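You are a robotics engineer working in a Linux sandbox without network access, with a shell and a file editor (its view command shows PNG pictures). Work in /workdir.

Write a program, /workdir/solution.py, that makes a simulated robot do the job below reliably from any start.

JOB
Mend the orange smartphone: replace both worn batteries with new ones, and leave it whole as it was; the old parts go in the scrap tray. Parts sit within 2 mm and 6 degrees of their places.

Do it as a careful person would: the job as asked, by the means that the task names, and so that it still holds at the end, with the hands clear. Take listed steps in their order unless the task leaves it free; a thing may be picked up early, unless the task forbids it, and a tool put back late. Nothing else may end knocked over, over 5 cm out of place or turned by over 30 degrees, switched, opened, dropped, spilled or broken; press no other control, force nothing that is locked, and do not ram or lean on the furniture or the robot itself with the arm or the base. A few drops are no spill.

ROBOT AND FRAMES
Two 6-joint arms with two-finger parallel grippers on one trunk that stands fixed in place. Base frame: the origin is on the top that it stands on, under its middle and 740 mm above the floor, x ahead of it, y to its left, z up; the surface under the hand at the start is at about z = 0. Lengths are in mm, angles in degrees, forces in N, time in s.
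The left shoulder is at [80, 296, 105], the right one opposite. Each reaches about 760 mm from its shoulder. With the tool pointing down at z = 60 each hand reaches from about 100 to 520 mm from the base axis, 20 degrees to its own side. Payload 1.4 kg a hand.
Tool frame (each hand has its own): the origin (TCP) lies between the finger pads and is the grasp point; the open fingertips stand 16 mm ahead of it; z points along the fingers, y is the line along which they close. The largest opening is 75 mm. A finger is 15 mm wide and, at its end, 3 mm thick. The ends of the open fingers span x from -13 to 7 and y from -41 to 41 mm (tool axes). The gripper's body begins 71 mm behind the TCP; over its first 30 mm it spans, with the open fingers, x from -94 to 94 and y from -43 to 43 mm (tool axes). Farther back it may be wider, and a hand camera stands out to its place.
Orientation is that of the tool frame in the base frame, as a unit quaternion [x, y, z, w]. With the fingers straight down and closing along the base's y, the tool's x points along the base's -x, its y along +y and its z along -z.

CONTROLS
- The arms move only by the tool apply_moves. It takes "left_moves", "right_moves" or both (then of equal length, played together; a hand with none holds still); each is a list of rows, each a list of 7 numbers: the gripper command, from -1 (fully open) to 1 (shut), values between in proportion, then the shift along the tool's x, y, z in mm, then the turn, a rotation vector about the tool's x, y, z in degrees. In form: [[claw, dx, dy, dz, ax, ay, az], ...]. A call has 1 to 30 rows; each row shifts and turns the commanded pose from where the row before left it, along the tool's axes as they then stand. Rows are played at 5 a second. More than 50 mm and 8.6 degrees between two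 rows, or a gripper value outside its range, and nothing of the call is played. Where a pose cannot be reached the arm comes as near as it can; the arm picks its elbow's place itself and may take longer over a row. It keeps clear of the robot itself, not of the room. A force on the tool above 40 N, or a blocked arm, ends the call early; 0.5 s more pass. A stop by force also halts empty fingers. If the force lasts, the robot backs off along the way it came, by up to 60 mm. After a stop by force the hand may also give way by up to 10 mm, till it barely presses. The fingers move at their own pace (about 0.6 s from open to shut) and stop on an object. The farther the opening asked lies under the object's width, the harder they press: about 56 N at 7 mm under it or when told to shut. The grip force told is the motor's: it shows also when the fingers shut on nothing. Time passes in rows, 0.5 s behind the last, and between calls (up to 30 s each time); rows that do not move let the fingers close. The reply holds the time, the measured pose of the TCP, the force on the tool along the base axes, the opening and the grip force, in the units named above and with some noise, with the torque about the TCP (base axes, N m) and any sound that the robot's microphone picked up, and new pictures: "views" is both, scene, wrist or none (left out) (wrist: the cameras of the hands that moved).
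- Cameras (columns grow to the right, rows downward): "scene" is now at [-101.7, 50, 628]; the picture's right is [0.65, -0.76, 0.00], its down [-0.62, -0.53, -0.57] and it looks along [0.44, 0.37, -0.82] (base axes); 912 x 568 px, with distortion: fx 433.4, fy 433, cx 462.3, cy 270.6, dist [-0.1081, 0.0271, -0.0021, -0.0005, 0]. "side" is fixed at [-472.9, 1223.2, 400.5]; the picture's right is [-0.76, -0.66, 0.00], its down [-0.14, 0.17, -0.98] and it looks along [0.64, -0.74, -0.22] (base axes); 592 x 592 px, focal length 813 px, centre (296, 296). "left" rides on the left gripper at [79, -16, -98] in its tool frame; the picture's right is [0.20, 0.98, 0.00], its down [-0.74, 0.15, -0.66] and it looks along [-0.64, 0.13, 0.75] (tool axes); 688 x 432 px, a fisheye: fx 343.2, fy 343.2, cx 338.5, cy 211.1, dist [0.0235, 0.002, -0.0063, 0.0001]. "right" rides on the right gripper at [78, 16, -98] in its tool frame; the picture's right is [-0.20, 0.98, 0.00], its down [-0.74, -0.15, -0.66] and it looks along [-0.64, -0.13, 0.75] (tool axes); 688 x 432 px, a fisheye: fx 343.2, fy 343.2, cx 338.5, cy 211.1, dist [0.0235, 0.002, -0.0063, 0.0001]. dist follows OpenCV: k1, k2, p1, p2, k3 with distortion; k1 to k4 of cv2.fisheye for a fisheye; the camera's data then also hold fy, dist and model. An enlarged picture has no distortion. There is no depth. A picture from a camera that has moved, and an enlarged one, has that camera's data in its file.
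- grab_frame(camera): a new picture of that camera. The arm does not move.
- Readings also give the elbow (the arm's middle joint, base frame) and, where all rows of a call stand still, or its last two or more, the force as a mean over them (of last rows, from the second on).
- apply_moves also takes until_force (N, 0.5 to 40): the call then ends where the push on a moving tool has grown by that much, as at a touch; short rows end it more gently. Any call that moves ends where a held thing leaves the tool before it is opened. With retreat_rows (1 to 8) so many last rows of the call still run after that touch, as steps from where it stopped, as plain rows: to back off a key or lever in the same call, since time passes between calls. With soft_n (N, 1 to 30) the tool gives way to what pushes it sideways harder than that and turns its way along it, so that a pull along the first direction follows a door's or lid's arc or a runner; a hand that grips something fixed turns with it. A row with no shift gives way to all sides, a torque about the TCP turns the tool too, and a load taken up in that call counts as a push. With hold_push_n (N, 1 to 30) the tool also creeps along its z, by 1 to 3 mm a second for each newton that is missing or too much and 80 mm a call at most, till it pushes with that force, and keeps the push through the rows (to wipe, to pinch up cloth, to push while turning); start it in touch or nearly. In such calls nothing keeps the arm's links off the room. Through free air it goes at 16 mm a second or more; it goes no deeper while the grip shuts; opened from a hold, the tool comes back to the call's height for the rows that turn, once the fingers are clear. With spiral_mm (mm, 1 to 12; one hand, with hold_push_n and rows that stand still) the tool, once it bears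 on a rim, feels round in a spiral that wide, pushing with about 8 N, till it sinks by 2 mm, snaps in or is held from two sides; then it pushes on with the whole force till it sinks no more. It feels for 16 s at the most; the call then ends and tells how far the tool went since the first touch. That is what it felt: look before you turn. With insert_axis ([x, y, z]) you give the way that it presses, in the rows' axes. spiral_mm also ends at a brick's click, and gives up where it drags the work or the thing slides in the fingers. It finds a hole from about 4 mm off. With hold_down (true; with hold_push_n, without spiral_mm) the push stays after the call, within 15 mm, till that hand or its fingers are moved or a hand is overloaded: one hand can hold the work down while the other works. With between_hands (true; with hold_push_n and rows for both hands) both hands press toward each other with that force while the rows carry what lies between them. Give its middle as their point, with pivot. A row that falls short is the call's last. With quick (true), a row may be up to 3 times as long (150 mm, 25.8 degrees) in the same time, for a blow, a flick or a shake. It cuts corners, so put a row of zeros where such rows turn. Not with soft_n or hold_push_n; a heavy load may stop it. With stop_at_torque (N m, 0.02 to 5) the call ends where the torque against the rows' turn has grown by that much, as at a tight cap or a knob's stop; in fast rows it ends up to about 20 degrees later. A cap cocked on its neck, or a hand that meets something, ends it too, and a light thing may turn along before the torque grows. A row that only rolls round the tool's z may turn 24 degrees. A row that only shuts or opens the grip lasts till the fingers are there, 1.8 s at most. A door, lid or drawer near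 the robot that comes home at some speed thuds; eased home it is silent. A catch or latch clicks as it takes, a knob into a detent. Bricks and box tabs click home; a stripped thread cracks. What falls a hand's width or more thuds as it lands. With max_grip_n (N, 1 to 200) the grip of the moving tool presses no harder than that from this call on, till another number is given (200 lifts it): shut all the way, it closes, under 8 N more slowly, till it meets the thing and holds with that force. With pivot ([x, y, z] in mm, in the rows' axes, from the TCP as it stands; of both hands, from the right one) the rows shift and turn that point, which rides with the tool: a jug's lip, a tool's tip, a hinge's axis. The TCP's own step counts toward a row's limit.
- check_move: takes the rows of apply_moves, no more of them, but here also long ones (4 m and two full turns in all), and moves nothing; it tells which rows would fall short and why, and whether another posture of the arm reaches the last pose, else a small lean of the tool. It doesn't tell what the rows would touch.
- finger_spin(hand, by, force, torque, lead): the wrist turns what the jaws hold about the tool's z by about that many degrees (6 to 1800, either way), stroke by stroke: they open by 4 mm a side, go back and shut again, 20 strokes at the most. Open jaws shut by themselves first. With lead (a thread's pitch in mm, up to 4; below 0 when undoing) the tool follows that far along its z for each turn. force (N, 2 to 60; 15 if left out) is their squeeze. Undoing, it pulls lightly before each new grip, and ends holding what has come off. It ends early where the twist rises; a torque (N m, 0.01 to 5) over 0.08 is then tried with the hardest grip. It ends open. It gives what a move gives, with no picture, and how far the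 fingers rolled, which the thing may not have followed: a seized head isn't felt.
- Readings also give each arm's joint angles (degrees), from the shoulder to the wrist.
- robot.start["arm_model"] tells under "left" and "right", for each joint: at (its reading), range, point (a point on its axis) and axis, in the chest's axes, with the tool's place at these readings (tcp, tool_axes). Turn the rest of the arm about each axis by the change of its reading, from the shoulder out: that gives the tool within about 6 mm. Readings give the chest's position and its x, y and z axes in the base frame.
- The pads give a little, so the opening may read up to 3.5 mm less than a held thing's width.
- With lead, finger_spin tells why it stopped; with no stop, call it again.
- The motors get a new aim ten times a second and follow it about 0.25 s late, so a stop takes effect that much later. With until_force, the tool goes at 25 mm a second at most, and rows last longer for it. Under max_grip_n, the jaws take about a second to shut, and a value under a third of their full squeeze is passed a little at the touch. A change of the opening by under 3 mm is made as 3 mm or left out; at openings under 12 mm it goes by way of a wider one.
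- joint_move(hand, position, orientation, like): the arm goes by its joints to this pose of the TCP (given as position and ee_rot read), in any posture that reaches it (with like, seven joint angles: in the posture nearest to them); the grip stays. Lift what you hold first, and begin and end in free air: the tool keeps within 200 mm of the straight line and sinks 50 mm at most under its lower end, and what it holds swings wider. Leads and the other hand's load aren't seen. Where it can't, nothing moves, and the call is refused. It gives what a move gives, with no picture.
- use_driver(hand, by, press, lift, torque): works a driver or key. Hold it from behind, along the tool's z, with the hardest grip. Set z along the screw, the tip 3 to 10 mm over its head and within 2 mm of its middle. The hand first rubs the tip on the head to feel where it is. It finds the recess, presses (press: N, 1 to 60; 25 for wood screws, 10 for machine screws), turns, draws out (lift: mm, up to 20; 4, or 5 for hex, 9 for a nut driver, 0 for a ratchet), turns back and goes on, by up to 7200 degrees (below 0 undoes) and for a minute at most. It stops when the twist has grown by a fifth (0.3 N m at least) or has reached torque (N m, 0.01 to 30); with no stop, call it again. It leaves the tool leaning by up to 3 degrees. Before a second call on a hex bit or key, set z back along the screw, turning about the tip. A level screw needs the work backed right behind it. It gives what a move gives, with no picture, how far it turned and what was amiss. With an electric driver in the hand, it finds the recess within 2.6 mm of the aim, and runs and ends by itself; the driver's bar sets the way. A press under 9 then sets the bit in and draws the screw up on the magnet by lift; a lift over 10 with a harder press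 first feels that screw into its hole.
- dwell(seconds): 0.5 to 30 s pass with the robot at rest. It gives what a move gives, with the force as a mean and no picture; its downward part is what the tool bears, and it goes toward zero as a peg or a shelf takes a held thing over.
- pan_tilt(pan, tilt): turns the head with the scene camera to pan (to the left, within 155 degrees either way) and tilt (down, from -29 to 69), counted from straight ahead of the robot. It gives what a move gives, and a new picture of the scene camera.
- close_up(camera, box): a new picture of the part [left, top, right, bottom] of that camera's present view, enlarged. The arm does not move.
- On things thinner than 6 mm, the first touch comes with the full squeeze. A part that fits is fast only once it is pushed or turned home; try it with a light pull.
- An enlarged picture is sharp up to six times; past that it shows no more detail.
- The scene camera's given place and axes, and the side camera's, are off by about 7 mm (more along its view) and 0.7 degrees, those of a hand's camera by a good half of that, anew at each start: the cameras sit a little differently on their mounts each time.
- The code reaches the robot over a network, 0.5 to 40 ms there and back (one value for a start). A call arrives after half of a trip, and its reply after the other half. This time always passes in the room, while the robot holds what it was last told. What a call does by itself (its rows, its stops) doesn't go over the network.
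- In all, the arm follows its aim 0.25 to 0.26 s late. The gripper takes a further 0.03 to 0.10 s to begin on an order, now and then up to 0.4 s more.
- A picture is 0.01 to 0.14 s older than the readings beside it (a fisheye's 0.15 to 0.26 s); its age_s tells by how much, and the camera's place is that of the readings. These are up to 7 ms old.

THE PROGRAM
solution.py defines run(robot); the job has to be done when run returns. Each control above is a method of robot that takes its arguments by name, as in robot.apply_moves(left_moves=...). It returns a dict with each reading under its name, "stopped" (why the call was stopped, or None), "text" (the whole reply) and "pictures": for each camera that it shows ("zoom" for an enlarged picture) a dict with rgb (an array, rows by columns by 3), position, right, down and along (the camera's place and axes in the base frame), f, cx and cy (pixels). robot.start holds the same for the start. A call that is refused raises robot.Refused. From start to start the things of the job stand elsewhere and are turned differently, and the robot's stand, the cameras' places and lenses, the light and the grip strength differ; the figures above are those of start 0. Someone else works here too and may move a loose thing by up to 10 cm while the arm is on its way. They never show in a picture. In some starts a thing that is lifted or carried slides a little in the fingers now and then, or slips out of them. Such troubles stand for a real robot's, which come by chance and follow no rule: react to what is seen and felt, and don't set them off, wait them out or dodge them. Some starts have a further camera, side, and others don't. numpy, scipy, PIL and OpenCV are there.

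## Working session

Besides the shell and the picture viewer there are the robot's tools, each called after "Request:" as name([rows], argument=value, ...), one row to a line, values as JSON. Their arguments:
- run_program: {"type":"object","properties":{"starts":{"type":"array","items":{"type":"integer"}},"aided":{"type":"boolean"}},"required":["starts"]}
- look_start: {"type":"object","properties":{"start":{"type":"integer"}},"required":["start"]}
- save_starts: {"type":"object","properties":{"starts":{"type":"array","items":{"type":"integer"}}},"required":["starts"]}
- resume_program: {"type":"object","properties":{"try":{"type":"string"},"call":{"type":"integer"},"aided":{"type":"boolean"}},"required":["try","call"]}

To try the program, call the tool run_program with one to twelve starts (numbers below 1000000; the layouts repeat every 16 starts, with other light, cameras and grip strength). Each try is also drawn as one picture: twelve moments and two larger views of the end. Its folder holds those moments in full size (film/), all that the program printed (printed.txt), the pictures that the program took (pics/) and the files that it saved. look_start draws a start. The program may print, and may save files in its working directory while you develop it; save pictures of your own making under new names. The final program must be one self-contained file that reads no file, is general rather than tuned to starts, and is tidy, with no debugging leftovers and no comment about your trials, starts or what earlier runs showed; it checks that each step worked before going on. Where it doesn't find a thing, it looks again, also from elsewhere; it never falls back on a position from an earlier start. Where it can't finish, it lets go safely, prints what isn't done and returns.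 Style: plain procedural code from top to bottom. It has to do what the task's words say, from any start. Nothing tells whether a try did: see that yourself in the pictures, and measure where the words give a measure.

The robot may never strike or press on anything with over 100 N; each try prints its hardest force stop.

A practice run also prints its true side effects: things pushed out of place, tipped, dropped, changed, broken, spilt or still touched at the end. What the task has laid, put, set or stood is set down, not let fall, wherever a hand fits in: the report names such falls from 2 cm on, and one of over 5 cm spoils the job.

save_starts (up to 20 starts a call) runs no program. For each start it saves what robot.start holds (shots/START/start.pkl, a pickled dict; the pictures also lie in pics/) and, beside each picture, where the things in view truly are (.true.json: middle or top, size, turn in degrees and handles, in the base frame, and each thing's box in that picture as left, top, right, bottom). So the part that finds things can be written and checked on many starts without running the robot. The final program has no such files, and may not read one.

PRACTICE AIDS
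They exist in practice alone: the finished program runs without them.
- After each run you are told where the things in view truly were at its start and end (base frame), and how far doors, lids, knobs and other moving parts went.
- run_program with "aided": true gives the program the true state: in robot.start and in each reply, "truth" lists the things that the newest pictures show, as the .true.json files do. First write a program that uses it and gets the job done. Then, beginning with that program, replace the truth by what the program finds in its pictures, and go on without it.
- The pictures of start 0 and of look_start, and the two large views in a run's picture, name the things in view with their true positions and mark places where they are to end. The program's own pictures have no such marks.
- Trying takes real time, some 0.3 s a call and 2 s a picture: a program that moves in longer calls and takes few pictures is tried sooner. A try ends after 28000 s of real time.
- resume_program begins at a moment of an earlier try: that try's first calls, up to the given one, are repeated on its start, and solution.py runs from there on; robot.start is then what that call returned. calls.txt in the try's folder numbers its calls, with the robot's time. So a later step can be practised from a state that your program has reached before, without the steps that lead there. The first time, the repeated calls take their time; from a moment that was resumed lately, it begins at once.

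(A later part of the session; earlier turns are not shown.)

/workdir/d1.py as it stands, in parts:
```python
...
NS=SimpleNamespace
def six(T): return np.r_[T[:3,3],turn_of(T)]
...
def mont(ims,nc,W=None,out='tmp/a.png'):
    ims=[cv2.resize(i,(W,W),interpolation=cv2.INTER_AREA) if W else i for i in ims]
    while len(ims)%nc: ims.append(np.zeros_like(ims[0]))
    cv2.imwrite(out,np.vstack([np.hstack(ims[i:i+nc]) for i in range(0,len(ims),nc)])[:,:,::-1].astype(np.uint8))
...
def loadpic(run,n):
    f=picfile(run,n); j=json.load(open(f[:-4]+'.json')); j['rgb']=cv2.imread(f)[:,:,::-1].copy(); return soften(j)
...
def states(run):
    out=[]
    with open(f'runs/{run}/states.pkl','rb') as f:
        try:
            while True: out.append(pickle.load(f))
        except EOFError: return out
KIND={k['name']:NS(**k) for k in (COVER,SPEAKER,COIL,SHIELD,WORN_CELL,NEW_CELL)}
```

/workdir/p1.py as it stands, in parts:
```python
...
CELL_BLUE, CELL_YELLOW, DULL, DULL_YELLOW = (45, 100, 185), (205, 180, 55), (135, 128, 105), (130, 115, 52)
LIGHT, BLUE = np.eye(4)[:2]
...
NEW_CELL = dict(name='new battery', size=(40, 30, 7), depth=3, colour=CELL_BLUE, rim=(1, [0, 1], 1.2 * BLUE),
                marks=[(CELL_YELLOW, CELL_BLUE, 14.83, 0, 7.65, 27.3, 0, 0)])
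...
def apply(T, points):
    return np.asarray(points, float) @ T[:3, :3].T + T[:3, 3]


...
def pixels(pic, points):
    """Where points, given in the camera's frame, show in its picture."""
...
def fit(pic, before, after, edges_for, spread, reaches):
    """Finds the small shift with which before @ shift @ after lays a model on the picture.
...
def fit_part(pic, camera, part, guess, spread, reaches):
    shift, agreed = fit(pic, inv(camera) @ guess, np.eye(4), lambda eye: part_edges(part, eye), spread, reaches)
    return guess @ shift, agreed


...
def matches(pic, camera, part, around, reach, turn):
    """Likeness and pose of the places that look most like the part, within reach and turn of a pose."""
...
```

```bash
cd /workdir && cat p3.py
```

```text
# ---------------------------------------------------------------- finding things

CARRY, MOST_ROLL = 48, 114


def get_ready(robot):
    """Swings the arm aside and finds from the fingers how the camera sits on the hand."""
    S.robot = robot
    remember(robot.start)
    S.axis = np.array(robot.start['arm_model']['left']['point'][0][:2]) + robot.start['chest position'][:2]
    S.offset, S.slant, S.opening, S.held, S.phone = np.zeros(3), np.eye(3), 75, None, None
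    S.mount = inv(S.read) @ camera_pose(robot.start['pictures']['left'])
    swing(level(from_polar(230, polar(place_of(hand()))[1], 110), yaw_of(hand())))
    eye = pose(place_of(S.mount))
    best, most = None, 0.6
    for direction in (80, 95, 110):
        swing(level(from_polar(230, direction, 110), direction))
        look()
        for reaches in ((48, 24, 12, 6, 3), (30, 30, 12, 6, 3)):
            shift, agreed = fit(S.pic, inv(S.mount) @ eye, inv(eye) @ inv(TIP), lambda _: finger_edges(S.width),
                                (4, 4, 4, 0.3, 0.3, 0.3), reaches)
            note('mount', six(shift), agreed)  # DEV
            if agreed > most:
                best, most = shift, agreed
        if most > 0.95:
            break
    if best is None:
        raise Setback('the camera does not show the fingers')
    S.mount = eye @ inv(best) @ inv(eye) @ S.mount


def overview():
    pic = soften(S.robot.grab_frame(camera='scene')['pictures']['scene'])
    return pic, camera_pose(pic)


def map_table(pic, eye):
    """For each place round the arm, how far the table is bare about it."""
    view = tones(top_view(pic, eye, pose((*S.axis, 0)), 400))
    usual = np.median(view[150:400, 400:600], (0, 1))
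    bare = (abs(view - usual) < (0.45, 0.12, 0.15, 0.1)).all(2).astype(np.uint8)
    cv2.circle(bare, (400 - S.axis).astype(int), 75, 0, -1)
    return cv2.distanceTransform(bare, cv2.DIST_L2, 5)


def find_phone(cover):
    """Finds the cover from afar and from near by, and takes the phone's frame from it."""
    pic, eye = overview()
    S.room = map_table(pic, eye)
    for likeness, where in matches(pic, eye, cover, pose((330, 330, 34)), 180, 12):
        cover.at = where
        if likeness > 0.65 and see_again(cover):
            break
    else:
        cover.at = pose((330, 330, 34))
        search(cover)
        if not see_again(cover):
            raise Setback('the phone was not found')
    S.phone = level((*place_of(cover.at)[:2], 0), yaw_of(cover.at))
    correct_hand(seat_of(cover) @ inv(cover.at) @ hand())
    cover.at = seat_of(cover)
    if not see_plate():
        raise Setback('the clamp under the phone was not found')


def seat_of(part):
    return S.phone @ pose(part.seat)


def over_phone(T):
    return S.phone is not None and (abs(place_of(inv(S.phone) @ T)[:2]) < (45, 85)).all()


def glance(part):
    look(WIDE_VIEW if part.size[1] > 100 else NEAR_VIEW)
    if over_phone(hand()):
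        see_plate()


def recognise(part, around, reach, turn):
    """Sets the part's pose from the last picture, if it shows there within reach and turn of a pose."""
    keep(part, around, reach, turn)  # DEV
    best, most = None, 0.55
    twins = [other.at for other in S.parts if other is not part and other.name == part.name and other.at is not None]
    for likeness, where in matches(S.pic, camera(), part, around, reach, turn) + [(0, level(place_of(around), yaw_of(around)))]:
        where, agreed = fit_part(S.pic, camera(), part, where, (4, 4, 6, 1.5, 1.5, 3), (14, 7, 3))
        note('  part', part.name, 'pic', S.npic, 'like', round(likeness, 2), 'agreed', round(agreed, 2), rel6(where), 'in hand', six(inv(hand()) @ where))  # DEV
        if agreed > most and all(norm(place_of(where) - place_of(twin)) > 15 for twin in twins):
            best, most = where, agreed
        if most > 0.85:
            break
    if best is not None:
        part.at = best
    return best is not None


def hover_over(T, height=CARRY):
    """The hand pose above a part's pose, turned half round if the wrist cannot roll that far."""
    above = level((*place_of(T)[:2], height), yaw_of(T))
    return above if abs(roll_of(above)) < MOST_ROLL else above @ pose(turn=(0, 0, 180))


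def rise(height=CARRY):
    for _ in range(3):
        if hand()[2, 3] < height - 4:
            follow(line(hand(), shifted(hand(), (0, 0, height - hand()[2, 3])), 8))


def see_again(part):
    """Goes over the part's last known place and looks for it there."""
    rise()
    swing(hover_over(part.at, max(CARRY, part.at[2, 3] + 25)))
    glance(part)
    return recognise(part, part.at, 28, 12)


def search(part):
    """Looks for the part from higher up, round its last known place first and then all over the table."""
    radius, direction = polar(place_of(part.at))
    near = [(np.clip(radius - 45 + out, 170, 330), direction + side) for out, side in ((0, 0), (-60, 0), (0, -20), (0, 20))]
    rise(100)
    for radius, direction in near + [(r, d) for r, ds in ((190, range(-80, 81, 32)), (320, range(70, -71, -20))) for d in ds]:
        swing(within_reach(level(from_polar(radius, direction, 130), direction - 90)))
        look(WIDE_VIEW)
        for height in (part.size[2] + 3, 34):
            if recognise(part, pose(from_polar(radius + 55, direction, height)), 130, 180):
                return
    raise Setback(f'the {part.name} was not found')


def find(part):
    for _ in range(3):
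        if see_again(part):
            return
        search(part)
    raise Setback(f'the {part.name} was not found')


def find_area(is_colour, size, height, name):
    """Finds a coloured thing with the head's camera, moving the arm out of the way if need be."""
    for direction in (None, -60, 100):
        if direction is not None:
            rise(100)
            swing(level(from_polar(220, direction, 100), direction))
        found = coloured_area(*overview(), pose((300, 350, height)), 350, is_colour, size)
        if found is not None:
            return found
    raise Setback(f'the {name} was not found')


# ---------------------------------------------------------------- handling parts

def set_fingers(opening):
    S.opening = opening
    follow([hand()], max_grip_n=22)


def see_lying(part):
    glance(part)
    if not recognise(part, part.at, 14, 0):
        raise Setback(f'the {part.name} is not where it was')


def see_held(part):
    glance(part)
    if S.width < part.size[0] - 6 or not recognise(part, hand() @ S.grip, 12, 6):
        raise Setback(f'the {part.name} is not in the hand')
    S.grip = inv(hand()) @ part.at


def steer(see, goal, within):
    """Looks and moves by turns until the hand is at its goal."""
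    for step in range(10):
        see()
        miss = inv(goal()) @ hand()
        note(' steer', step, six(miss))  # DEV
        if (abs(place_of(miss)) < np.array(within) * (1 + step / 10)).all() and norm(turn_of(miss)) < 1 + step / 5:
            return
        follow(line(hand(), goal(), 4), until_force=8)
    raise Setback('the hand does not come to its goal')


def take(part):
    find(part)
    turned = 180 * (abs(wrap(yaw_of(hand()) - yaw_of(part.at))) > 90)
    in_phone = over_phone(part.at)
    hold = level((0, part.hold, -part.depth), turned)
    set_fingers(min(part.size[0] + (part.gap if in_phone else 14), 75))
    follow(line(hand(), part.at @ hold @ pose((0, 0, part.depth + 6)), 6))
    steer(lambda: see_lying(part), lambda: part.at @ hold @ pose((0, 0, part.depth + 2)), (1.2 if in_phone else 2.5, 2, 1.5))
    follow(line(hand(), part.at @ hold, 1.5), until_force=6)
    steer(lambda: see_lying(part), lambda: part.at @ hold, (1.5, 2, 0.7))
    S.grip = inv(hand()) @ part.at
    set_fingers(0)
    if abs(S.width + 0.7 - part.size[0]) > 1.5:
        raise Setback(f'the grip on the {part.name} is not right')
    S.held = part
    see_held(part)
    note('GRIPPED', part.name, rel6(part.at), 'seat', part.seat, 'grip', six(S.grip), S.width)  # DEV
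    follow(line(hand(), shifted(hand(), (0, 0, 16)), 2))
    rise()
    see_held(part)


def carry(part, goal):
    """Brings the held part over a pose."""
    rise()
    above = goal @ inv(S.grip)
    above[2, 3] = CARRY
    swing(above)
    see_held(part)
    if norm((place_of(part.at) - place_of(goal))[:2]) > 20:
        swing(above)
        see_held(part)


def let_go(part, gap):
    S.held = None
    set_fingers(min(part.size[0] + gap, 75))
    follow(line(hand(), shifted(hand(), (0, 0, 14)), 3))


def set_down(part, goal):
    """Lowers the held part until it rests, and lets go."""
    follow(line(hand(), shifted(goal @ inv(S.grip), (0, 0, 12)), 6), until_force=8)
    for _ in range(6):
        before = hand()
        if follow(line(before, shifted(before, (0, 0, -18)), 1.5), until_force=4) and before[2, 3] - hand()[2, 3] < 1:
            break
    part.at = hand() @ S.grip
    note('DOWN', part.name, 'height', part.at[2, 3] - goal[2, 3])  # DEV
    if part.at[2, 3] > goal[2, 3] + 10:
        raise Setback(f'something is in the way of the {part.name}')
    let_go(part, 12)
    see_lying(part)


def free_spot(part):
    """A bare place on the table near the phone, with room for the part and the fingers."""
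    rim = outline(0, 0, part.size[0] + 16, part.size[1], 0, spacing=5)[0]
    best, least = None, np.inf
    for radius in range(170, 300, 10):
        for direction in range(-90, 20, 3):
            spot = level(from_polar(radius, direction, part.size[2]), direction)
            points = apply(spot, np.vstack([rim, rim / 2]))
            column, row = np.round(points[:, :2] - S.axis + 400).astype(int).T
            room = S.room[row, column].min() - 8
            for other in S.parts:
                if other is not part and other.at is not None:
                    outside = abs(apply(inv(other.at), points)[:, :2]) - np.array(other.size[:2]) / 2 - (8, 0)
                    room = min(room, norm(np.maximum(outside, 0), axis=1).min())
            cost = norm(place_of(spot) - place_of(S.phone)) - 15 * min(room, 22)
            if room > 8 and cost < least:
                best, least = spot, cost
    if best is None:
        raise Setback(f'there is no room for the {part.name}')
    return best


def park(part):
    spot = free_spot(part)
    carry(part, spot)
    set_down(part, spot)


def scrap(part):
    """Lays the held battery in its half of the tray."""
    for _ in range(3):
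        tray = S.tray
        spot = level((*apply(tray, (25 * np.sign(part.seat[1]), 0, 0))[:2], 4 + part.size[2]), yaw_of(tray) - 90)
        carry(part, spot)
        look(WIDE_VIEW)
        seen = coloured_area(S.pic, camera(), pose((*place_of(tray)[:2], 20)), 170, is_red, (130, 100))
        note('tray', None if seen is None else dif6(seen, tray))  # DEV
        S.tray = find_area(is_red, (135, 110), 15, 'scrap tray') if seen is None else seen
        if seen is not None and norm((place_of(seen) - place_of(tray))[:2]) < 10:
            return set_down(part, spot)
    raise Setback('the scrap tray does not stay in view')


def miss_of(part):
    miss = inv(seat_of(part)) @ part.at
    note('MISS', part.name, six(miss))  # DEV
    return miss


def insert(part):
    """Lowers the held part between its guides."""
    seat = seat_of(part)
    carry(part, seat)
    follow(line(hand(), shifted(seat, (0, 0, 9)) @ inv(S.grip), 5))
    for _ in range(4):
        steer(lambda: see_held(part), lambda: shifted(seat, (0, 0, 5)) @ inv(S.grip), (0.6, 0.6, 1.0))
        follow(line(hand(), shifted(hand(), (0, 0, -14)), 1), until_force=5)
        see_held(part)
        if miss_of(part)[2, 3] < 1.5:
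            break
        follow(line(hand(), shifted(hand(), (0, 0, 5)), 2))
    else:
        raise Setback(f'the {part.name} does not go in')
    follow([hand()] * 10, hold_push_n=15)
    note(S.reply['text'])  # DEV
    see_held(part)
    miss_of(part)
    follow(line(hand(), shifted(hand(), (0, 0, 8)), 2))
    let_go(part, part.gap)
    see_lying(part)
    miss_of(part)


def new_part(kind, y, z, gap, hold=0):
    return SimpleNamespace(**kind, seat=(0, y, z), gap=gap, hold=hold, at=None, done=False)


def run(robot):
    cover = new_part(COVER, 0, 34, 12)
    bridges = [new_part(SPEAKER, -47, 30.6, 8), new_part(COIL, -11, 30.6, 8), new_part(SHIELD, 27, 30.6, 8)]
    worn = [new_part(WORN_CELL, -26, 29, 5, 4), new_part(WORN_CELL, 7, 29, 5)]
    new = [new_part(NEW_CELL, -26, 29, 5, 4), new_part(NEW_CELL, 7, 29, 5)]
    S.parts = [cover] + bridges + worn + new
    try:
        get_ready(robot)
        S.tray = find_area(is_red, (135, 110), 15, 'scrap tray')
        find_phone(cover)
        for part in bridges + worn:
            part.at = seat_of(part)
        for part in [cover] + bridges:
            take(part)
            park(part)
        for part in worn:
            take(part)
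            scrap(part)
            part.done = True
        mat = find_area(is_green, (160, 90), 10, 'mat')
        for part, side in zip(new, (-40, 40)):
            part.at = mat @ pose((side, 0, 7))
        for part in new + bridges[::-1] + [cover]:
            take(part)
            insert(part)
            part.done = True
        rise(100)
    except Setback as trouble:
        print('Not done:', trouble)
```

```bash
cd /workdir && cat e5.py && cat d1.py && cat res.py && cat t14.py && cat t15.py
```

```text
def run(robot):
    cover = new_part(COVER, 0, 34, 12)
    S.parts = [cover]
    get_ready(robot)
    find_phone(cover)
    goal = S.phone @ pose((0, -11, 34))
    for rep in range(2):
        for mode in 'ADEF':
            swing(S.phone @ pose((-60, (-60, 60)[rep], 55)))
            swing(shifted(goal, (0, 0, 16)))
            look(); see_plate()
            def hop(g):
                if mode == 'A': return follow(line(hand(), g, 4), until_force=8)
                if mode == 'F':
                    top = shifted(g, (0, -4, 12))
                    return follow(line(hand(), top, 8) + line(top, shifted(g, (0, 0, 6)), 7) + line(shifted(g, (0, 0, 6)), g, 7))
                top = shifted(g, (0, -3 * (mode == 'D'), 8))
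                follow(line(hand(), top, 5) + line(top, g, 4.6), until_force=8)
            for i in range(6):
                hop(goal)
                look(); see_plate()
                note('RES', mode, i, dif6(hand(), goal))
            h = hand()
            g = shifted(h, (0, 0, -4))
            if mode == 'A': follow(line(h, g, 1), until_force=8)
            elif mode == 'F':
                top = shifted(h, (0, -4, 12))
                follow([top, shifted(h, (0, 0, 6)), h, g])
            else:
                top = shifted(h, (0, -3 * (mode == 'D'), 8))
                follow(line(h, top, 5) + line(top, h, 4.6) + [g], until_force=8)
            look(); see_plate()
            note('RES', mode, 9, dif6(hand(), g))
            rise(55)
from p1 import *
import pickle
np.set_printoptions(precision=2,suppress=True,linewidth=200)
NS=SimpleNamespace
def six(T): return np.r_[T[:3,3],turn_of(T)]
def readpose(r): return pose(r['left_position'],Rotation.from_quat(r['left_ee_rot']).as_rotvec(degrees=True))
def draw(pic,im=None):
    im=pic['rgb'].copy() if im is None else im; f,g,m,_=fit.dbg
    for u,r in zip(f[g],m): cv2.circle(im,tuple(np.round(u).astype(int)),1,(0,255,0) if abs(r)<1.2 else (255,0,255),-1)
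    return im
def mont(ims,nc,W=None,out='tmp/a.png'):
    ims=[cv2.resize(i,(W,W),interpolation=cv2.INTER_AREA) if W else i for i in ims]
    while len(ims)%nc: ims.append(np.zeros_like(ims[0]))
    cv2.imwrite(out,np.vstack([np.hstack(ims[i:i+nc]) for i in range(0,len(ims),nc)])[:,:,::-1].astype(np.uint8))
def crop(pic,T,im,h=150):
    c=pixels(pic,apply(T,[0,0,0])); return cv2.getRectSubPix(im,(2*h,2*h),(round(c[0])+.5,round(c[1])+.5))
def bundle(views,par,free,model,rounds=(5,3,3)):
    """views: dict(pic,T); model(par,view,eye)-> edges"""
    for reach in rounds:
        obs=[]
        for v in views:
            eye=inv(v['T'])[:3,3]; obs.append((eye,)+find_edges(v['pic'],v['T'],model(par,v,eye),reach))
        for it in range(5):
            nf=len(free); HS=np.zeros((nf,nf)); gS=np.zeros(nf); keep=[]; allr=[]
            for v,(eye,f,n,ok) in zip(views,obs):
                def res(P,T): return np.sum((pixels(v['pic'],apply(T,P))-f[ok])*n[ok],1)
                P=model(par,v,eye)[ok,:3]; r=res(P,v['T']); allr.append(r)
                A=np.array([(res(model({**par,k:par[k]+1e-4},v,eye)[ok,:3],v['T'])-r)/1e-4 for k in free]).T
                B=np.array([(res(P,v['T']@pose(e[:3],e[3:]))-r)/1e-3 for e in 1e-3*np.eye(6)]).T
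                w=1/(1+(r/max(.6,reach*.5**it))**2)**2
                Hb=inv(B.T@(B*w[:,None])+1e-2*np.eye(6)); C=A.T@(B*w[:,None]); gb=B.T@(w*r)
                HS+=A.T@(A*w[:,None])-C@Hb@C.T; gS+=A.T@(w*r)-C@Hb@gb; keep.append((Hb,C,gb))
            d=-np.linalg.solve(HS+1e-2*np.eye(nf),gS)
            for k,x in zip(free,d): par[k]+=x
            for v,(Hb,C,gb) in zip(views,keep):
                e=-Hb@(gb+C.T@d); v['T']=v['T']@pose(e[:3],e[3:])
    r=np.concatenate(allr); sd=np.sqrt(np.diag(inv(HS+1e-2*np.eye(nf))))*.5
    print(' '.join(f'{k}={par[k]:.2f}({s:.2f})' for k,s in zip(free,sd)),'| med',np.median(abs(r)).round(2),'inl',np.mean(abs(r)<1).round(2))
import glob, json
def picfile(run,n):
    return sorted(glob.glob(f'runs/{run}/pics/*_zoom.png'))[n-1]
def loadpic(run,n):
    f=picfile(run,n); j=json.load(open(f[:-4]+'.json')); j['rgb']=cv2.imread(f)[:,:,::-1].copy(); return soften(j)
def show(items,nc=4,W=450):
    ims=[]
    for run,n in items:
        im=cv2.resize(loadpic(run,n)['rgb'],(W,W),interpolation=cv2.INTER_AREA); cv2.putText(im,f'{run[-7:]}:{n}',(5,20),0,.6,(255,0,255),2); ims.append(im)
    mont(ims,nc)
def states(run):
    out=[]
    with open(f'runs/{run}/states.pkl','rb') as f:
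        try:
            while True: out.append(pickle.load(f))
        except EOFError: return out
KIND={k['name']:NS(**k) for k in (COVER,SPEAKER,COIL,SHIELD,WORN_CELL,NEW_CELL)}
import sys,glob,re,numpy as np
np.set_printoptions(precision=2,suppress=True,linewidth=200)
R={}
for f in sorted(glob.glob(f'runs/{sys.argv[1]}_start*/trace.txt')):
    for l in open(f):
        m=re.search(r'RES (\w) (\d+) \[(.*?)\]',l)
        if m: R.setdefault(m[1],{}).setdefault(int(m[2]),[]).append([float(x) for x in m[3].split()])
for k in R:
    print(k)
    for i in R[k]:
        a=np.array(R[k][i]); print(' ',i,'rms',np.sqrt((a**2).mean(0)),'mean',a.mean(0)[:3],'max',abs(a).max(0)[:3])
from d1 import *
import sys
for run in ('012_start0','012_start3'):
  for name in ('coil','new battery'):
    ims=[]
    for st in states(run):
        if st['name']!=name: continue
        part=KIND[name]; pic=loadpic(run,st['n']); P=inv(st['phone'])
        if abs((P@st['around'])[0,3])>20: continue
        res=[]
        m=matches(pic,st['camera'],part,st['around'],st['reach'],st['turn'])
        pri=st['around']
        for tag,w,re in [('pri',pri,(4,3))]+[('t6',m[0][1],(6,3)),('t14',m[0][1],(14,7,3))]:
            T,a=fit_part(pic,st['camera'],part,w,(4,4,6,1.5,1.5,3),re)
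            res.append(f"{tag} {a:.2f} {six((inv(st['hand']) if st['held'] else P)@T)[1:4]}")
        print(run[-1],name,st['n'],st['held'],' | '.join(res))
from d1 import *
ims=[]
def big(run,n,name,reaches=(14,7,3),h=130):
    st=[s for s in states(run) if s['n']==n][0]; part=KIND[name]; pic=loadpic(run,n)
    m=matches(pic,st['camera'],part,st['around'],st['reach'],st['turn'])
    T,a=fit_part(pic,st['camera'],part,m[0][1],(4,4,6,1.5,1.5,3),reaches)
    c=np.round(pixels(pic,apply(inv(st['camera'])@T,[0,0,0]))).astype(int)
    im=cv2.resize(pic['rgb'][c[1]-h:c[1]+h,c[0]-h:c[0]+h],None,fx=2.3,fy=2.3,interpolation=cv2.INTER_CUBIC)
    f,g,mm,_=fit.dbg
    for u,r in zip(f[g],mm): cv2.circle(im,tuple(np.round((u-c+h+.5)*2.3-.5).astype(int)),2,(0,255,0) if abs(r)<1.2 else (255,0,255),-1)
    ims.append(im)
big('012_start0',20,'coil');big('012_start0',23,'coil');big('012_start3',28,'coil')
big('012_start3',98,'new battery');big('012_start3',123,'new battery');big('012_start0',104,'new battery')
mont(ims,3)
```

```bash
cd /workdir && python t14.py 2>&1 | grep "new battery" | cut -c1-200; python t15.py
```

```text
0 new battery 77 True pri 0.79 [-3.75  0.91  0.28] | t6 0.80 [-3.85  1.06  0.18] | t14 0.79 [-3.71  0.83  0.37]
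0 new battery 78 True pri 0.71 [-4.56  2.13 -0.58] | t6 0.72 [-4.55  2.13 -0.65] | t14 0.70 [-4.55  2.13 -0.63]
0 new battery 79 True pri 0.75 [-4.6   2.22 -0.68] | t6 0.76 [-4.66  2.3  -0.69] | t14 0.75 [-4.64  2.28 -0.7 ]
0 new battery 80 True pri 0.70 [-4.55  2.15 -0.67] | t6 0.70 [-4.55  2.14 -0.64] | t14 0.70 [-4.55  2.14 -0.63]
0 new battery 81 True pri 0.71 [-4.5   2.09 -0.65] | t6 0.71 [-4.51  2.09 -0.64] | t14 0.71 [-4.5   2.08 -0.63]
0 new battery 82 True pri 0.74 [-4.49  2.06 -0.64] | t6 0.74 [-4.5   2.08 -0.64] | t14 0.73 [-4.53  2.11 -0.65]
0 new battery 83 True pri 0.77 [-4.46  2.01 -0.56] | t6 0.75 [-4.46  2.01 -0.55] | t14 0.76 [-4.46  2.   -0.55]
0 new battery 84 True pri 0.73 [-4.29  2.18 -0.95] | t6 0.70 [-4.35  2.26 -1.01] | t14 0.72 [-4.28  2.17 -0.98]
0 new battery 85 False pri 0.83 [-26.51  28.83  -0.78] | t6 0.84 [-26.49  28.8   -0.71] | t14 0.83 [-26.51  28.82  -0.73]
0 new battery 86 False pri 0.11 [169.33  16.02  -0.  ] | t6 0.78 [184.14  17.51   0.21] | t14 0.78 [184.16  17.49   0.23]
0 new battery 87 False pri 0.00 [184.23  17.38   0.22] | t6 0.90 [181.32  16.15   0.3 ] | t14 0.90 [181.33  16.15   0.31]
0 new battery 88 False pri 0.88 [180.39  17.21   0.39] | t6 0.88 [180.39  17.21   0.36] | t14 0.88 [180.4   17.2    0.38]
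0 new battery 89 False pri 0.84 [180.13  17.72   0.43] | t6 0.83 [180.13  17.72   0.37] | t14 0.83 [180.13  17.73   0.38]
0 new battery 90 False pri 0.80 [180.59  17.59   0.4 ] | t6 0.80 [180.6   17.59   0.36] | t14 0.80 [180.6   17.59   0.36]
0 new battery 91 False pri 0.83 [180.53  17.46   0.34] | t6 0.82 [180.55  17.45   0.32] | t14 0.82 [180.55  17.44   0.33]
0 new battery 92 False pri 0.78 [180.68  16.64   0.37] | t6 0.78 [180.67  16.65   0.34] | t14 0.78 [180.68  16.64   0.36]
0 new battery 93 False pri 0.76 [181.22  17.56   0.43] | t6 0.76 [181.25  17.54   0.38] | t14 0.76 [181.24  17.55   0.39]
0 new battery 94 False pri 0.77 [181.19  17.59   0.4 ] | t6 0.77 [181.19  17.59   0.35] | t14 0.77 [181.21  17.57   0.38]
0 new battery 95 True pri 0.57 [ 0.42  3.82 -0.47] | t6 0.60 [ 0.4   3.78 -0.66] | t14 0.60 [ 0.41  3.77 -0.69]
0 new battery 96 True pri 0.78 [ 0.55  3.71 -0.39] | t6 0.79 [ 0.53  3.72 -0.32] | t14 0.78 [ 0.53  3.73 -0.32]
0 new battery 97 True pri 0.76 [ 0.8   3.34 -0.07] | t6 0.76 [ 0.76  3.42 -0.24] | t14 0.75 [ 0.77  3.39 -0.34]
0 new battery 98 True pri 0.83 [0.73 3.4  0.09] | t6 0.84 [0.7  3.46 0.02] | t14 0.84 [0.7  3.45 0.03]
0 new battery 99 True pri 0.69 [0.95 3.81 2.13] | t6 0.77 [1.25 3.42 1.78] | t14 0.73 [1.03 3.71 2.23]
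0 new battery 100 True pri 0.67 [1.04 3.08 0.94] | t6 0.68 [0.82 3.31 0.72] | t14 0.68 [0.83 3.33 0.82]
0 new battery 101 True pri 0.77 [0.8  3.31 0.49] | t6 0.76 [0.78 3.31 0.57] | t14 0.76 [0.79 3.3  0.61]
0 new battery 102 True pri 0.77 [0.91 3.16 0.52] | t6 0.77 [0.85 3.24 0.43] | t14 0.77 [0.91 3.16 0.51]
0 new battery 103 True pri 0.81 [0.73 3.42 0.17] | t6 0.81 [0.73 3.41 0.19] | t14 0.79 [0.78 3.34 0.25]
0 new battery 104 True pri 0.71 [0.75 3.43 0.41] | t6 0.72 [0.79 3.43 0.32] | t14 0.69 [0.92 3.3  0.07]
0 new battery 105 True pri 0.70 [0.56 3.62 0.26] | t6 0.70 [0.73 3.56 0.36] | t14 0.71 [0.82 3.43 0.37]
0 new battery 106 False pri 0.70 [ 6.29 28.95  0.1 ] | t6 0.70 [ 6.32 28.94  0.18] | t14 0.70 [ 6.32 28.95  0.18]
3 new battery 78 True pri 0.89 [-2.81  5.08  0.33] | t6 0.89 [-2.8   5.08  0.33] | t14 0.89 [-2.8   5.07  0.33]
3 new battery 79 True pri 0.90 [-2.79  5.03 -0.02] | t6 0.90 [-2.8   5.04 -0.05] | t14 0.90 [-2.81  5.05 -0.05]
3 new battery 80 True pri 0.86 [-2.72  4.94 -0.02] | t6 0.87 [-2.73  4.96 -0.01] | t14 0.87 [-2.72  4.95 -0.01]
3 new battery 81 True pri 0.89 [-2.75  4.99 -0.05] | t6 0.89 [-2.73  4.97 -0.05] | t14 0.89 [-2.73  4.97 -0.05]
3 new battery 82 True pri 0.88 [-2.72  4.93  0.03] | t6 0.88 [-2.71  4.92  0.03] | t14 0.88 [-2.69  4.89  0.04]
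3 new battery 83 True pri 0.90 [-2.71  4.93  0.  ] | t6 0.90 [-2.7   4.91  0.01] | t14 0.90 [-2.71  4.93 -0.01]
3 new battery 84 False pri 0.80 [-26.79  29.12  -0.6 ] | t6 0.80 [-26.78  29.06  -0.55] | t14 0.80 [-26.77  29.05  -0.55]
3 new battery 95 True pri 0.80 [-0.06  3.29  0.29] | t6 0.80 [-0.13  3.38  0.27] | t14 0.80 [-0.15  3.42  0.25]
3 new battery 96 True pri 0.81 [-0.31  3.59  0.01] | t6 0.82 [-0.31  3.62 -0.1 ] | t14 0.84 [-0.36  3.69 -0.15]
3 new battery 97 True pri 0.81 [-0.22  3.76  0.58] | t6 0.81 [-0.22  3.76  0.57] | t14 0.79 [-0.21  3.75  0.58]
3 new battery 98 True pri 0.72 [-0.17  4.2   2.8 ] | t6 0.70 [-0.24  4.29  2.83] | t14 0.70 [-0.26  4.31  2.85]
3 new battery 99 True pri 0.84 [-0.41  3.68  0.4 ] | t6 0.84 [-0.44  3.72  0.31] | t14 0.84 [-0.42  3.7   0.31]
3 new battery 100 True pri 0.81 [-0.28  3.59  0.07] | t6 0.81 [-0.25  3.53  0.24] | t14 0.81 [-0.25  3.53  0.25]
3 new battery 101 True pri 0.84 [-0.31  3.61  0.01] | t6 0.84 [-0.34  3.66 -0.04] | t14 0.84 [-0.34  3.66 -0.04]
3 new battery 102 True pri 0.81 [-0.38  3.7  -0.04] | t6 0.81 [-0.53  3.91 -0.16] | t14 0.81 [-0.39  3.72 -0.07]
3 new battery 103 True pri 0.84 [-0.44  3.79 -0.09] | t6 0.84 [-0.52  3.9  -0.17] | t14 0.85 [-0.45  3.81 -0.1 ]
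3 new battery 104 True pri 0.81 [-0.37  3.69 -0.05] | t6 0.83 [-0.36  3.68 -0.08] | t14 0.84 [-0.35  3.68 -0.07]
3 new battery 105 True pri 0.74 [0.48 3.21 1.13] | t6 0.74 [0.51 3.17 1.1 ] | t14 0.74 [0.47 3.23 1.16]
3 new battery 106 True pri 0.84 [-0.23  3.45  0.42] | t6 0.85 [-0.39  3.74 -0.07] | t14 0.85 [-0.36  3.69 -0.04]
3 new battery 107 True pri 0.83 [-0.31  3.63 -0.06] | t6 0.83 [-0.32  3.64 -0.08] | t14 0.83 [-0.33  3.66 -0.09]
3 new battery 108 True pri 0.84 [-0.41  3.76 -0.15] | t6 0.84 [-0.42  3.77 -0.16] | t14 0.84 [-0.44  3.79 -0.17]
3 new battery 109 True pri 0.85 [-0.35  3.67 -0.05] | t6 0.85 [-0.35  3.66 -0.04] | t14 0.85 [-0.33  3.63 -0.02]
3 new battery 110 True pri 0.84 [-0.38  3.72 -0.07] | t6 0.86 [-0.41  3.77 -0.15] | t14 0.86 [-0.43  3.79 -0.15]
3 new battery 111 True pri 0.87 [-0.37  3.72 -0.12] | t6 0.87 [-0.37  3.72 -0.15] | t14 0.87 [-0.36  3.71 -0.14]
3 new battery 112 True pri 0.87 [-0.45  3.8  -0.08] | t6 0.86 [-0.44  3.78 -0.05] | t14 0.86 [-0.43  3.77 -0.05]
3 new battery 113 True pri 0.84 [-0.35  3.66 -0.02] | t6 0.83 [-0.31  3.6   0.03] | t14 0.83 [-0.28  3.57  0.06]
3 new battery 114 True pri 0.86 [-0.34  3.67 -0.02] | t6 0.87 [-0.35  3.7  -0.09] | t14 0.87 [-0.38  3.74 -0.11]
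3 new battery 115 True pri 0.82 [-0.39  3.73 -0.07] | t6 0.82 [-0.39  3.73 -0.07] | t14 0.82 [-0.39  3.73 -0.07]
3 new battery 116 True pri 0.83 [-0.32  3.64 -0.06] | t6 0.83 [-0.33  3.66 -0.07] | t14 0.83 [-0.34  3.67 -0.08]
3 new battery 117 True pri 0.83 [-0.42  3.76 -0.09] | t6 0.84 [-0.4   3.75 -0.11] | t14 0.83 [-0.33  3.65 -0.06]
3 new battery 118 True pri 0.84 [-0.43  3.77 -0.1 ] | t6 0.84 [-0.43  3.77 -0.11] | t14 0.84 [-0.43  3.78 -0.11]
3 new battery 119 True pri 0.85 [-0.39  3.73 -0.09] | t6 0.84 [-0.4   3.75 -0.09] | t14 0.84 [-0.4   3.75 -0.09]
3 new battery 120 True pri 0.84 [-0.42  3.77 -0.07] | t6 0.84 [-0.43  3.77 -0.06] | t14 0.84 [-0.43  3.77 -0.07]
3 new battery 121 True pri 0.73 [-0.49  3.86  0.  ] | t6 0.62 [0.4  3.56 2.28] | t14 0.70 [0.25 3.76 2.58]
3 new battery 122 True pri 0.74 [-0.62  3.92 -0.11] | t6 0.69 [0.7  3.3  2.25] | t14 0.70 [0.68 3.34 2.31]
3 new battery 123 False pri 0.68 [ 6.66 28.78  0.31] | t6 0.68 [ 6.6  28.86  0.37] | t14 0.68 [ 6.62 28.83  0.37]
```

View /workdir/tmp/a.png

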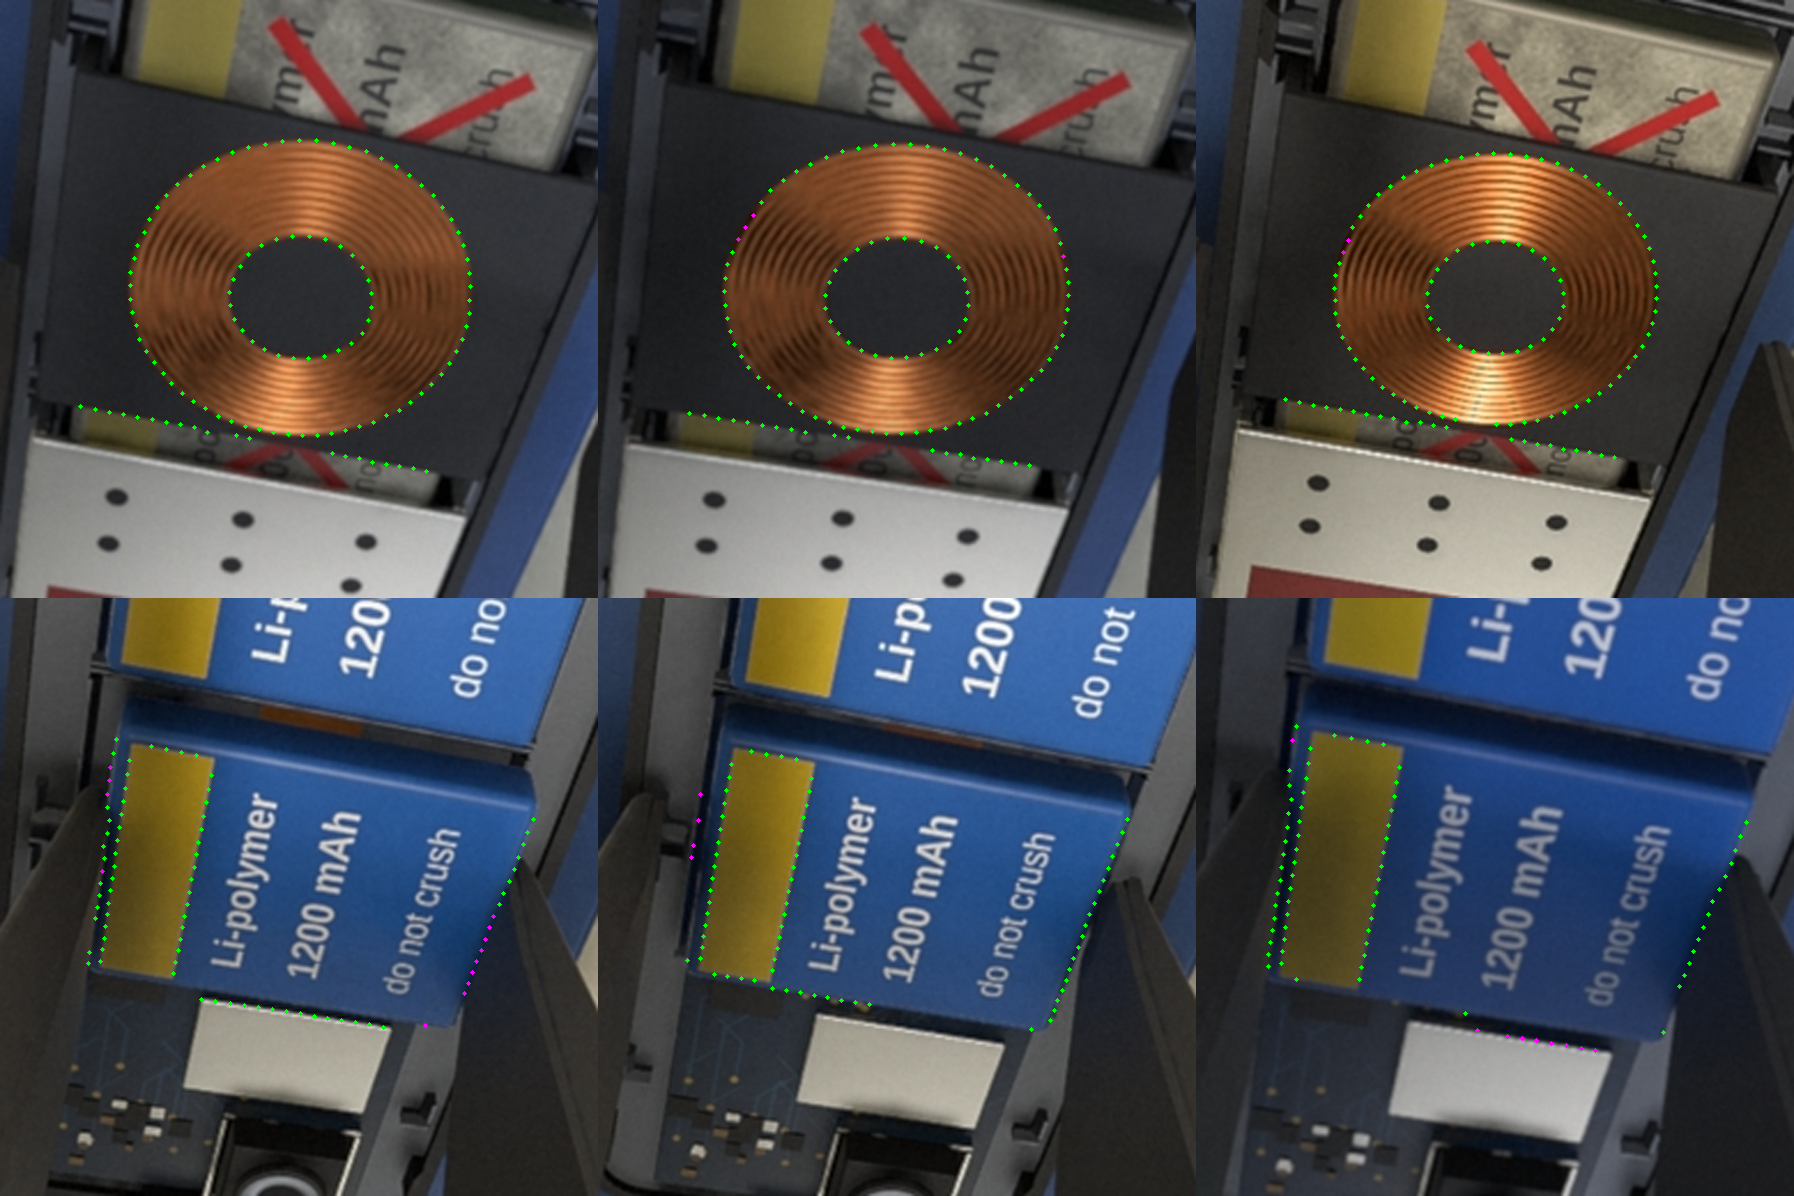

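```bash
cd /workdir && cat > t16.py <<'E'
from d1 import *
ims=[]
def big(run,n,name,reaches=(14,7,3),h=45):
    st=[s for s in states(run) if s['n']==n][0]; part=KIND[name]; pic=loadpic(run,n)
    m=matches(pic,st['camera'],part,st['around'],st['reach'],st['turn'])
    T,a=fit_part(pic,st['camera'],part,m[0][1],(4,4,6,1.5,1.5,3),reaches)
    c=np.round(pixels(pic,apply(inv(st['camera'])@T,[13,12,0]))).astype(int)
    k=6.6
    im=cv2.resize(pic['rgb'][c[1]-h:c[1]+h,c[0]-h:c[0]+h],None,fx=k,fy=k,interpolation=cv2.INTER_CUBIC)
    f,g,mm,_=fit.dbg
    for u,r in zip(f[g],mm): cv2.circle(im,tuple(np.round((u-c+h+.5)*k-.5).astype(int)),3,(0,255,0) if abs(r)<1.2 else (255,0,255),-1)
    for u in f[~g]: cv2.circle(im,tuple(np.round((u-c+h+.5)*k-.5).astype(int)),3,(255,0,0),-1)
    ims.append(im)
big('012_start3',98,'new battery');big('012_start3',123,'new battery');big('012_start0',104,'new battery')
big('012_start3',121,'new battery');big('012_start0',99,'new battery');big('012_start0',95,'new battery')
mont(ims,3)
E
python t16.py
```

```text
(no output)
```

View /workdir/tmp/a.png

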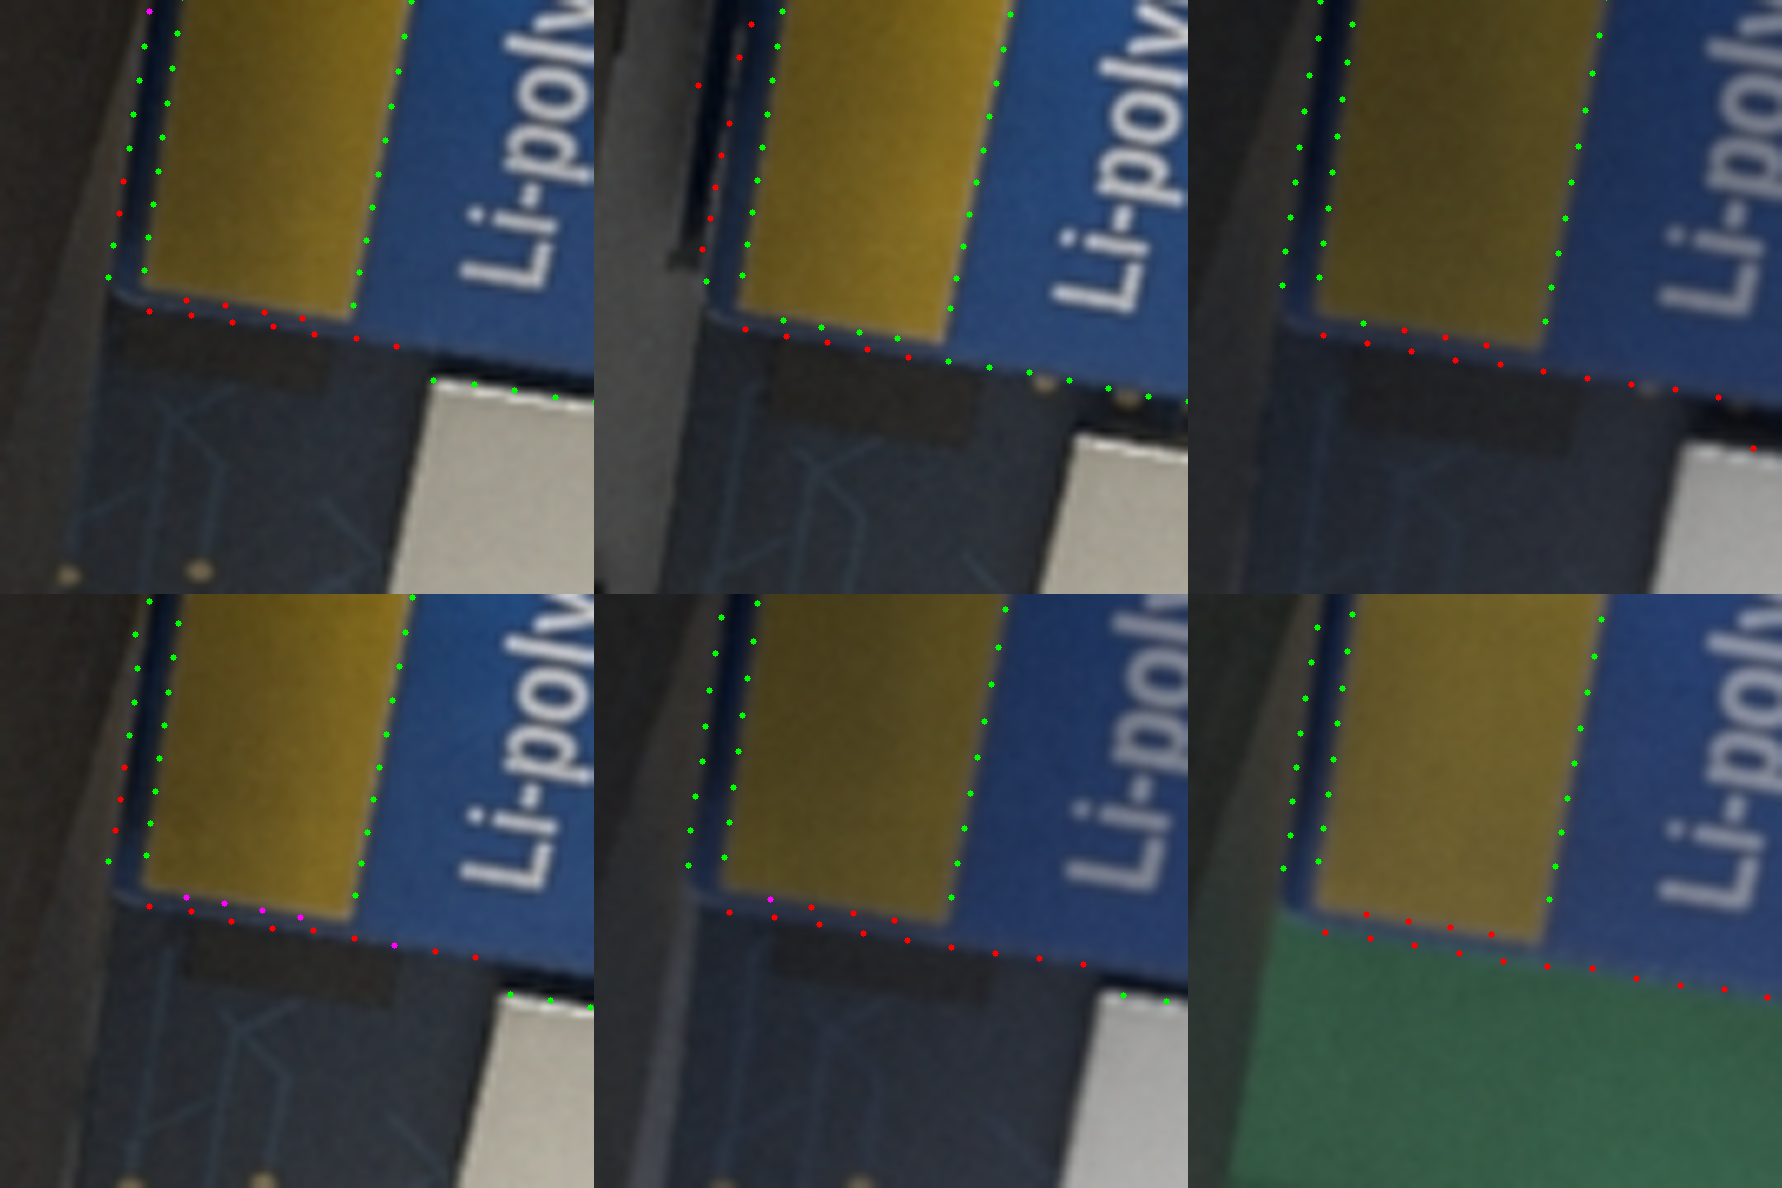

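```bash
cd /workdir && cat > t17.py <<'E'
from d1 import *
import p1,sys
def test(label,part,reaches=(14,7,3)):
    out=[]
    for run in ('012_start0','012_start3'):
        for st,pic in DATA[run]:
            m=matches(pic,st['camera'],part,st['around'],st['reach'],st['turn'])
            T,a=fit_part(pic,st['camera'],part,m[0][1],(4,4,6,1.5,1.5,3),reaches)
            out.append((run[-1],st['n'],st['held'],m[0][0],a,six((inv(st['hand']) if st['held'] else inv(st['phone']))@T)))
    print(label,'like min',min(o[3] for o in out).round(2) if 0 else round(min(o[3] for o in out),2),'agreed min/mean',round(min(o[4] for o in out),2),round(np.mean([o[4] for o in out]),2))
    for r,lo,hi in (('0',78,84),('0',95,105),('3',78,83),('3',95,122)):
        a=np.array([o[5] for o in out if o[0]==r and lo<=o[1]<=hi and o[2]])
        print('   ',r,lo,'mean',a.mean(0),'sd',a.std(0),'maxdev',abs(a-np.median(a,0)).max(0))
    print('    lying',[ (o[1],o[5].round(2).tolist()) for o in out if not o[2] and abs(o[5][1])<40])
DATA={run:[(st,loadpic(run,st['n'])) for st in states(run) if st['name']=='new battery'] for run in ('012_start0','012_start3')}
def mk(b,y,k): return NS(**dict(NEW_CELL,colour=b,rim=(1,[0,1],k*BLUE),marks=[(y,b,14.83,0,7.65,27.3,0,0)]))
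test('old',mk(CELL_BLUE,CELL_YELLOW,1.2))
test('a',mk((45,75,130),(140,120,50),0.7))
test('b',mk((45,70,110),(120,105,50),0.5))
E
python t17.py
```

```text
old like min 0.74 agreed min/mean 0.6 0.82
    0 78 mean [-0.05 -4.5   2.13 -0.68  0.21  0.1 ] sd [0.   0.1  0.08 0.13 0.12 0.06] maxdev [0.01 0.25 0.15 0.35 0.31 0.15]
    0 95 mean [-0.06  0.77  3.45  0.32 -0.02  0.14] sd [0.   0.17 0.19 0.74 0.35 0.06] maxdev [0.01 0.38 0.37 1.98 0.56 0.15]
    3 78 mean [-0.13 -2.74  4.98  0.04  0.01 -0.05] sd [0.01 0.04 0.06 0.13 0.16 0.04] maxdev [0.01 0.08 0.11 0.34 0.35 0.08]
    3 95 mean [-0.14 -0.27  3.69  0.31  0.07 -0.07] sd [0.01 0.27 0.18 0.83 0.66 0.07] maxdev [0.02 1.03 0.61 2.91 2.57 0.22]
    lying [(85, [-0.18, -26.51, 28.82, -0.73, -0.08, 0.19]), (106, [-0.29, 6.32, 28.95, 0.18, -0.69, -0.05]), (84, [0.01, -26.77, 29.05, -0.55, -0.07, 0.24]), (123, [0.01, 6.62, 28.83, 0.37, -0.7, 0.12])]
a like min 0.73 agreed min/mean 0.71 0.89
    0 78 mean [-0.04 -4.46  2.08 -0.65  0.14  0.07] sd [0.   0.07 0.13 0.13 0.13 0.05] maxdev [0.01 0.17 0.3  0.37 0.29 0.08]
    0 95 mean [-0.05  0.79  3.44  0.38 -0.01  0.14] sd [0.01 0.23 0.2  0.39 0.59 0.07] maxdev [0.01 0.62 0.33 0.73 1.98 0.18]
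    3 78 mean [-0.13 -2.76  5.01  0.1  -0.04 -0.04] sd [0.01 0.03 0.02 0.12 0.06 0.03] maxdev [0.01 0.06 0.05 0.28 0.13 0.05]
    3 95 mean [-0.15 -0.25  3.67  0.23  0.24 -0.02] sd [0.01 0.37 0.26 0.68 0.78 0.12] maxdev [0.01 1.34 0.8  2.85 2.93 0.43]
    lying [(85, [-0.18, -26.54, 28.87, -0.72, -0.15, 0.19]), (106, [-0.28, 6.46, 28.85, 0.27, -0.34, -0.15]), (84, [0.02, -26.82, 29.11, -0.54, -0.07, 0.31]), (123, [0.02, 6.59, 28.89, 0.38, -0.69, 0.1])]
b like min 0.69 agreed min/mean 0.71 0.9
    0 78 mean [-0.04 -4.46  2.08 -0.65  0.14  0.07] sd [0.   0.07 0.13 0.13 0.13 0.05] maxdev [0.01 0.17 0.3  0.37 0.29 0.08]
    0 95 mean [-0.05  0.8   3.42  0.41 -0.04  0.13] sd [0.01 0.22 0.18 0.38 0.59 0.08] maxdev [0.01 0.63 0.31 0.71 1.98 0.21]
    3 78 mean [-0.13 -2.76  5.01  0.1  -0.04 -0.04] sd [0.01 0.03 0.02 0.12 0.06 0.03] maxdev [0.01 0.06 0.05 0.28 0.13 0.05]
    3 95 mean [-0.15 -0.23  3.62  0.16  0.29 -0.04] sd [0.01 0.42 0.29 0.45 0.87 0.14] maxdev [0.01 1.41 0.93 1.44 3.1  0.47]
    lying [(85, [-0.18, -26.54, 28.87, -0.72, -0.15, 0.19]), (106, [-0.29, 6.5, 28.81, 0.31, -0.26, -0.16]), (84, [0.02, -26.82, 29.11, -0.54, -0.07, 0.31]), (123, [0.02, 6.64, 28.83, 0.37, -0.56, 0.1])]
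```

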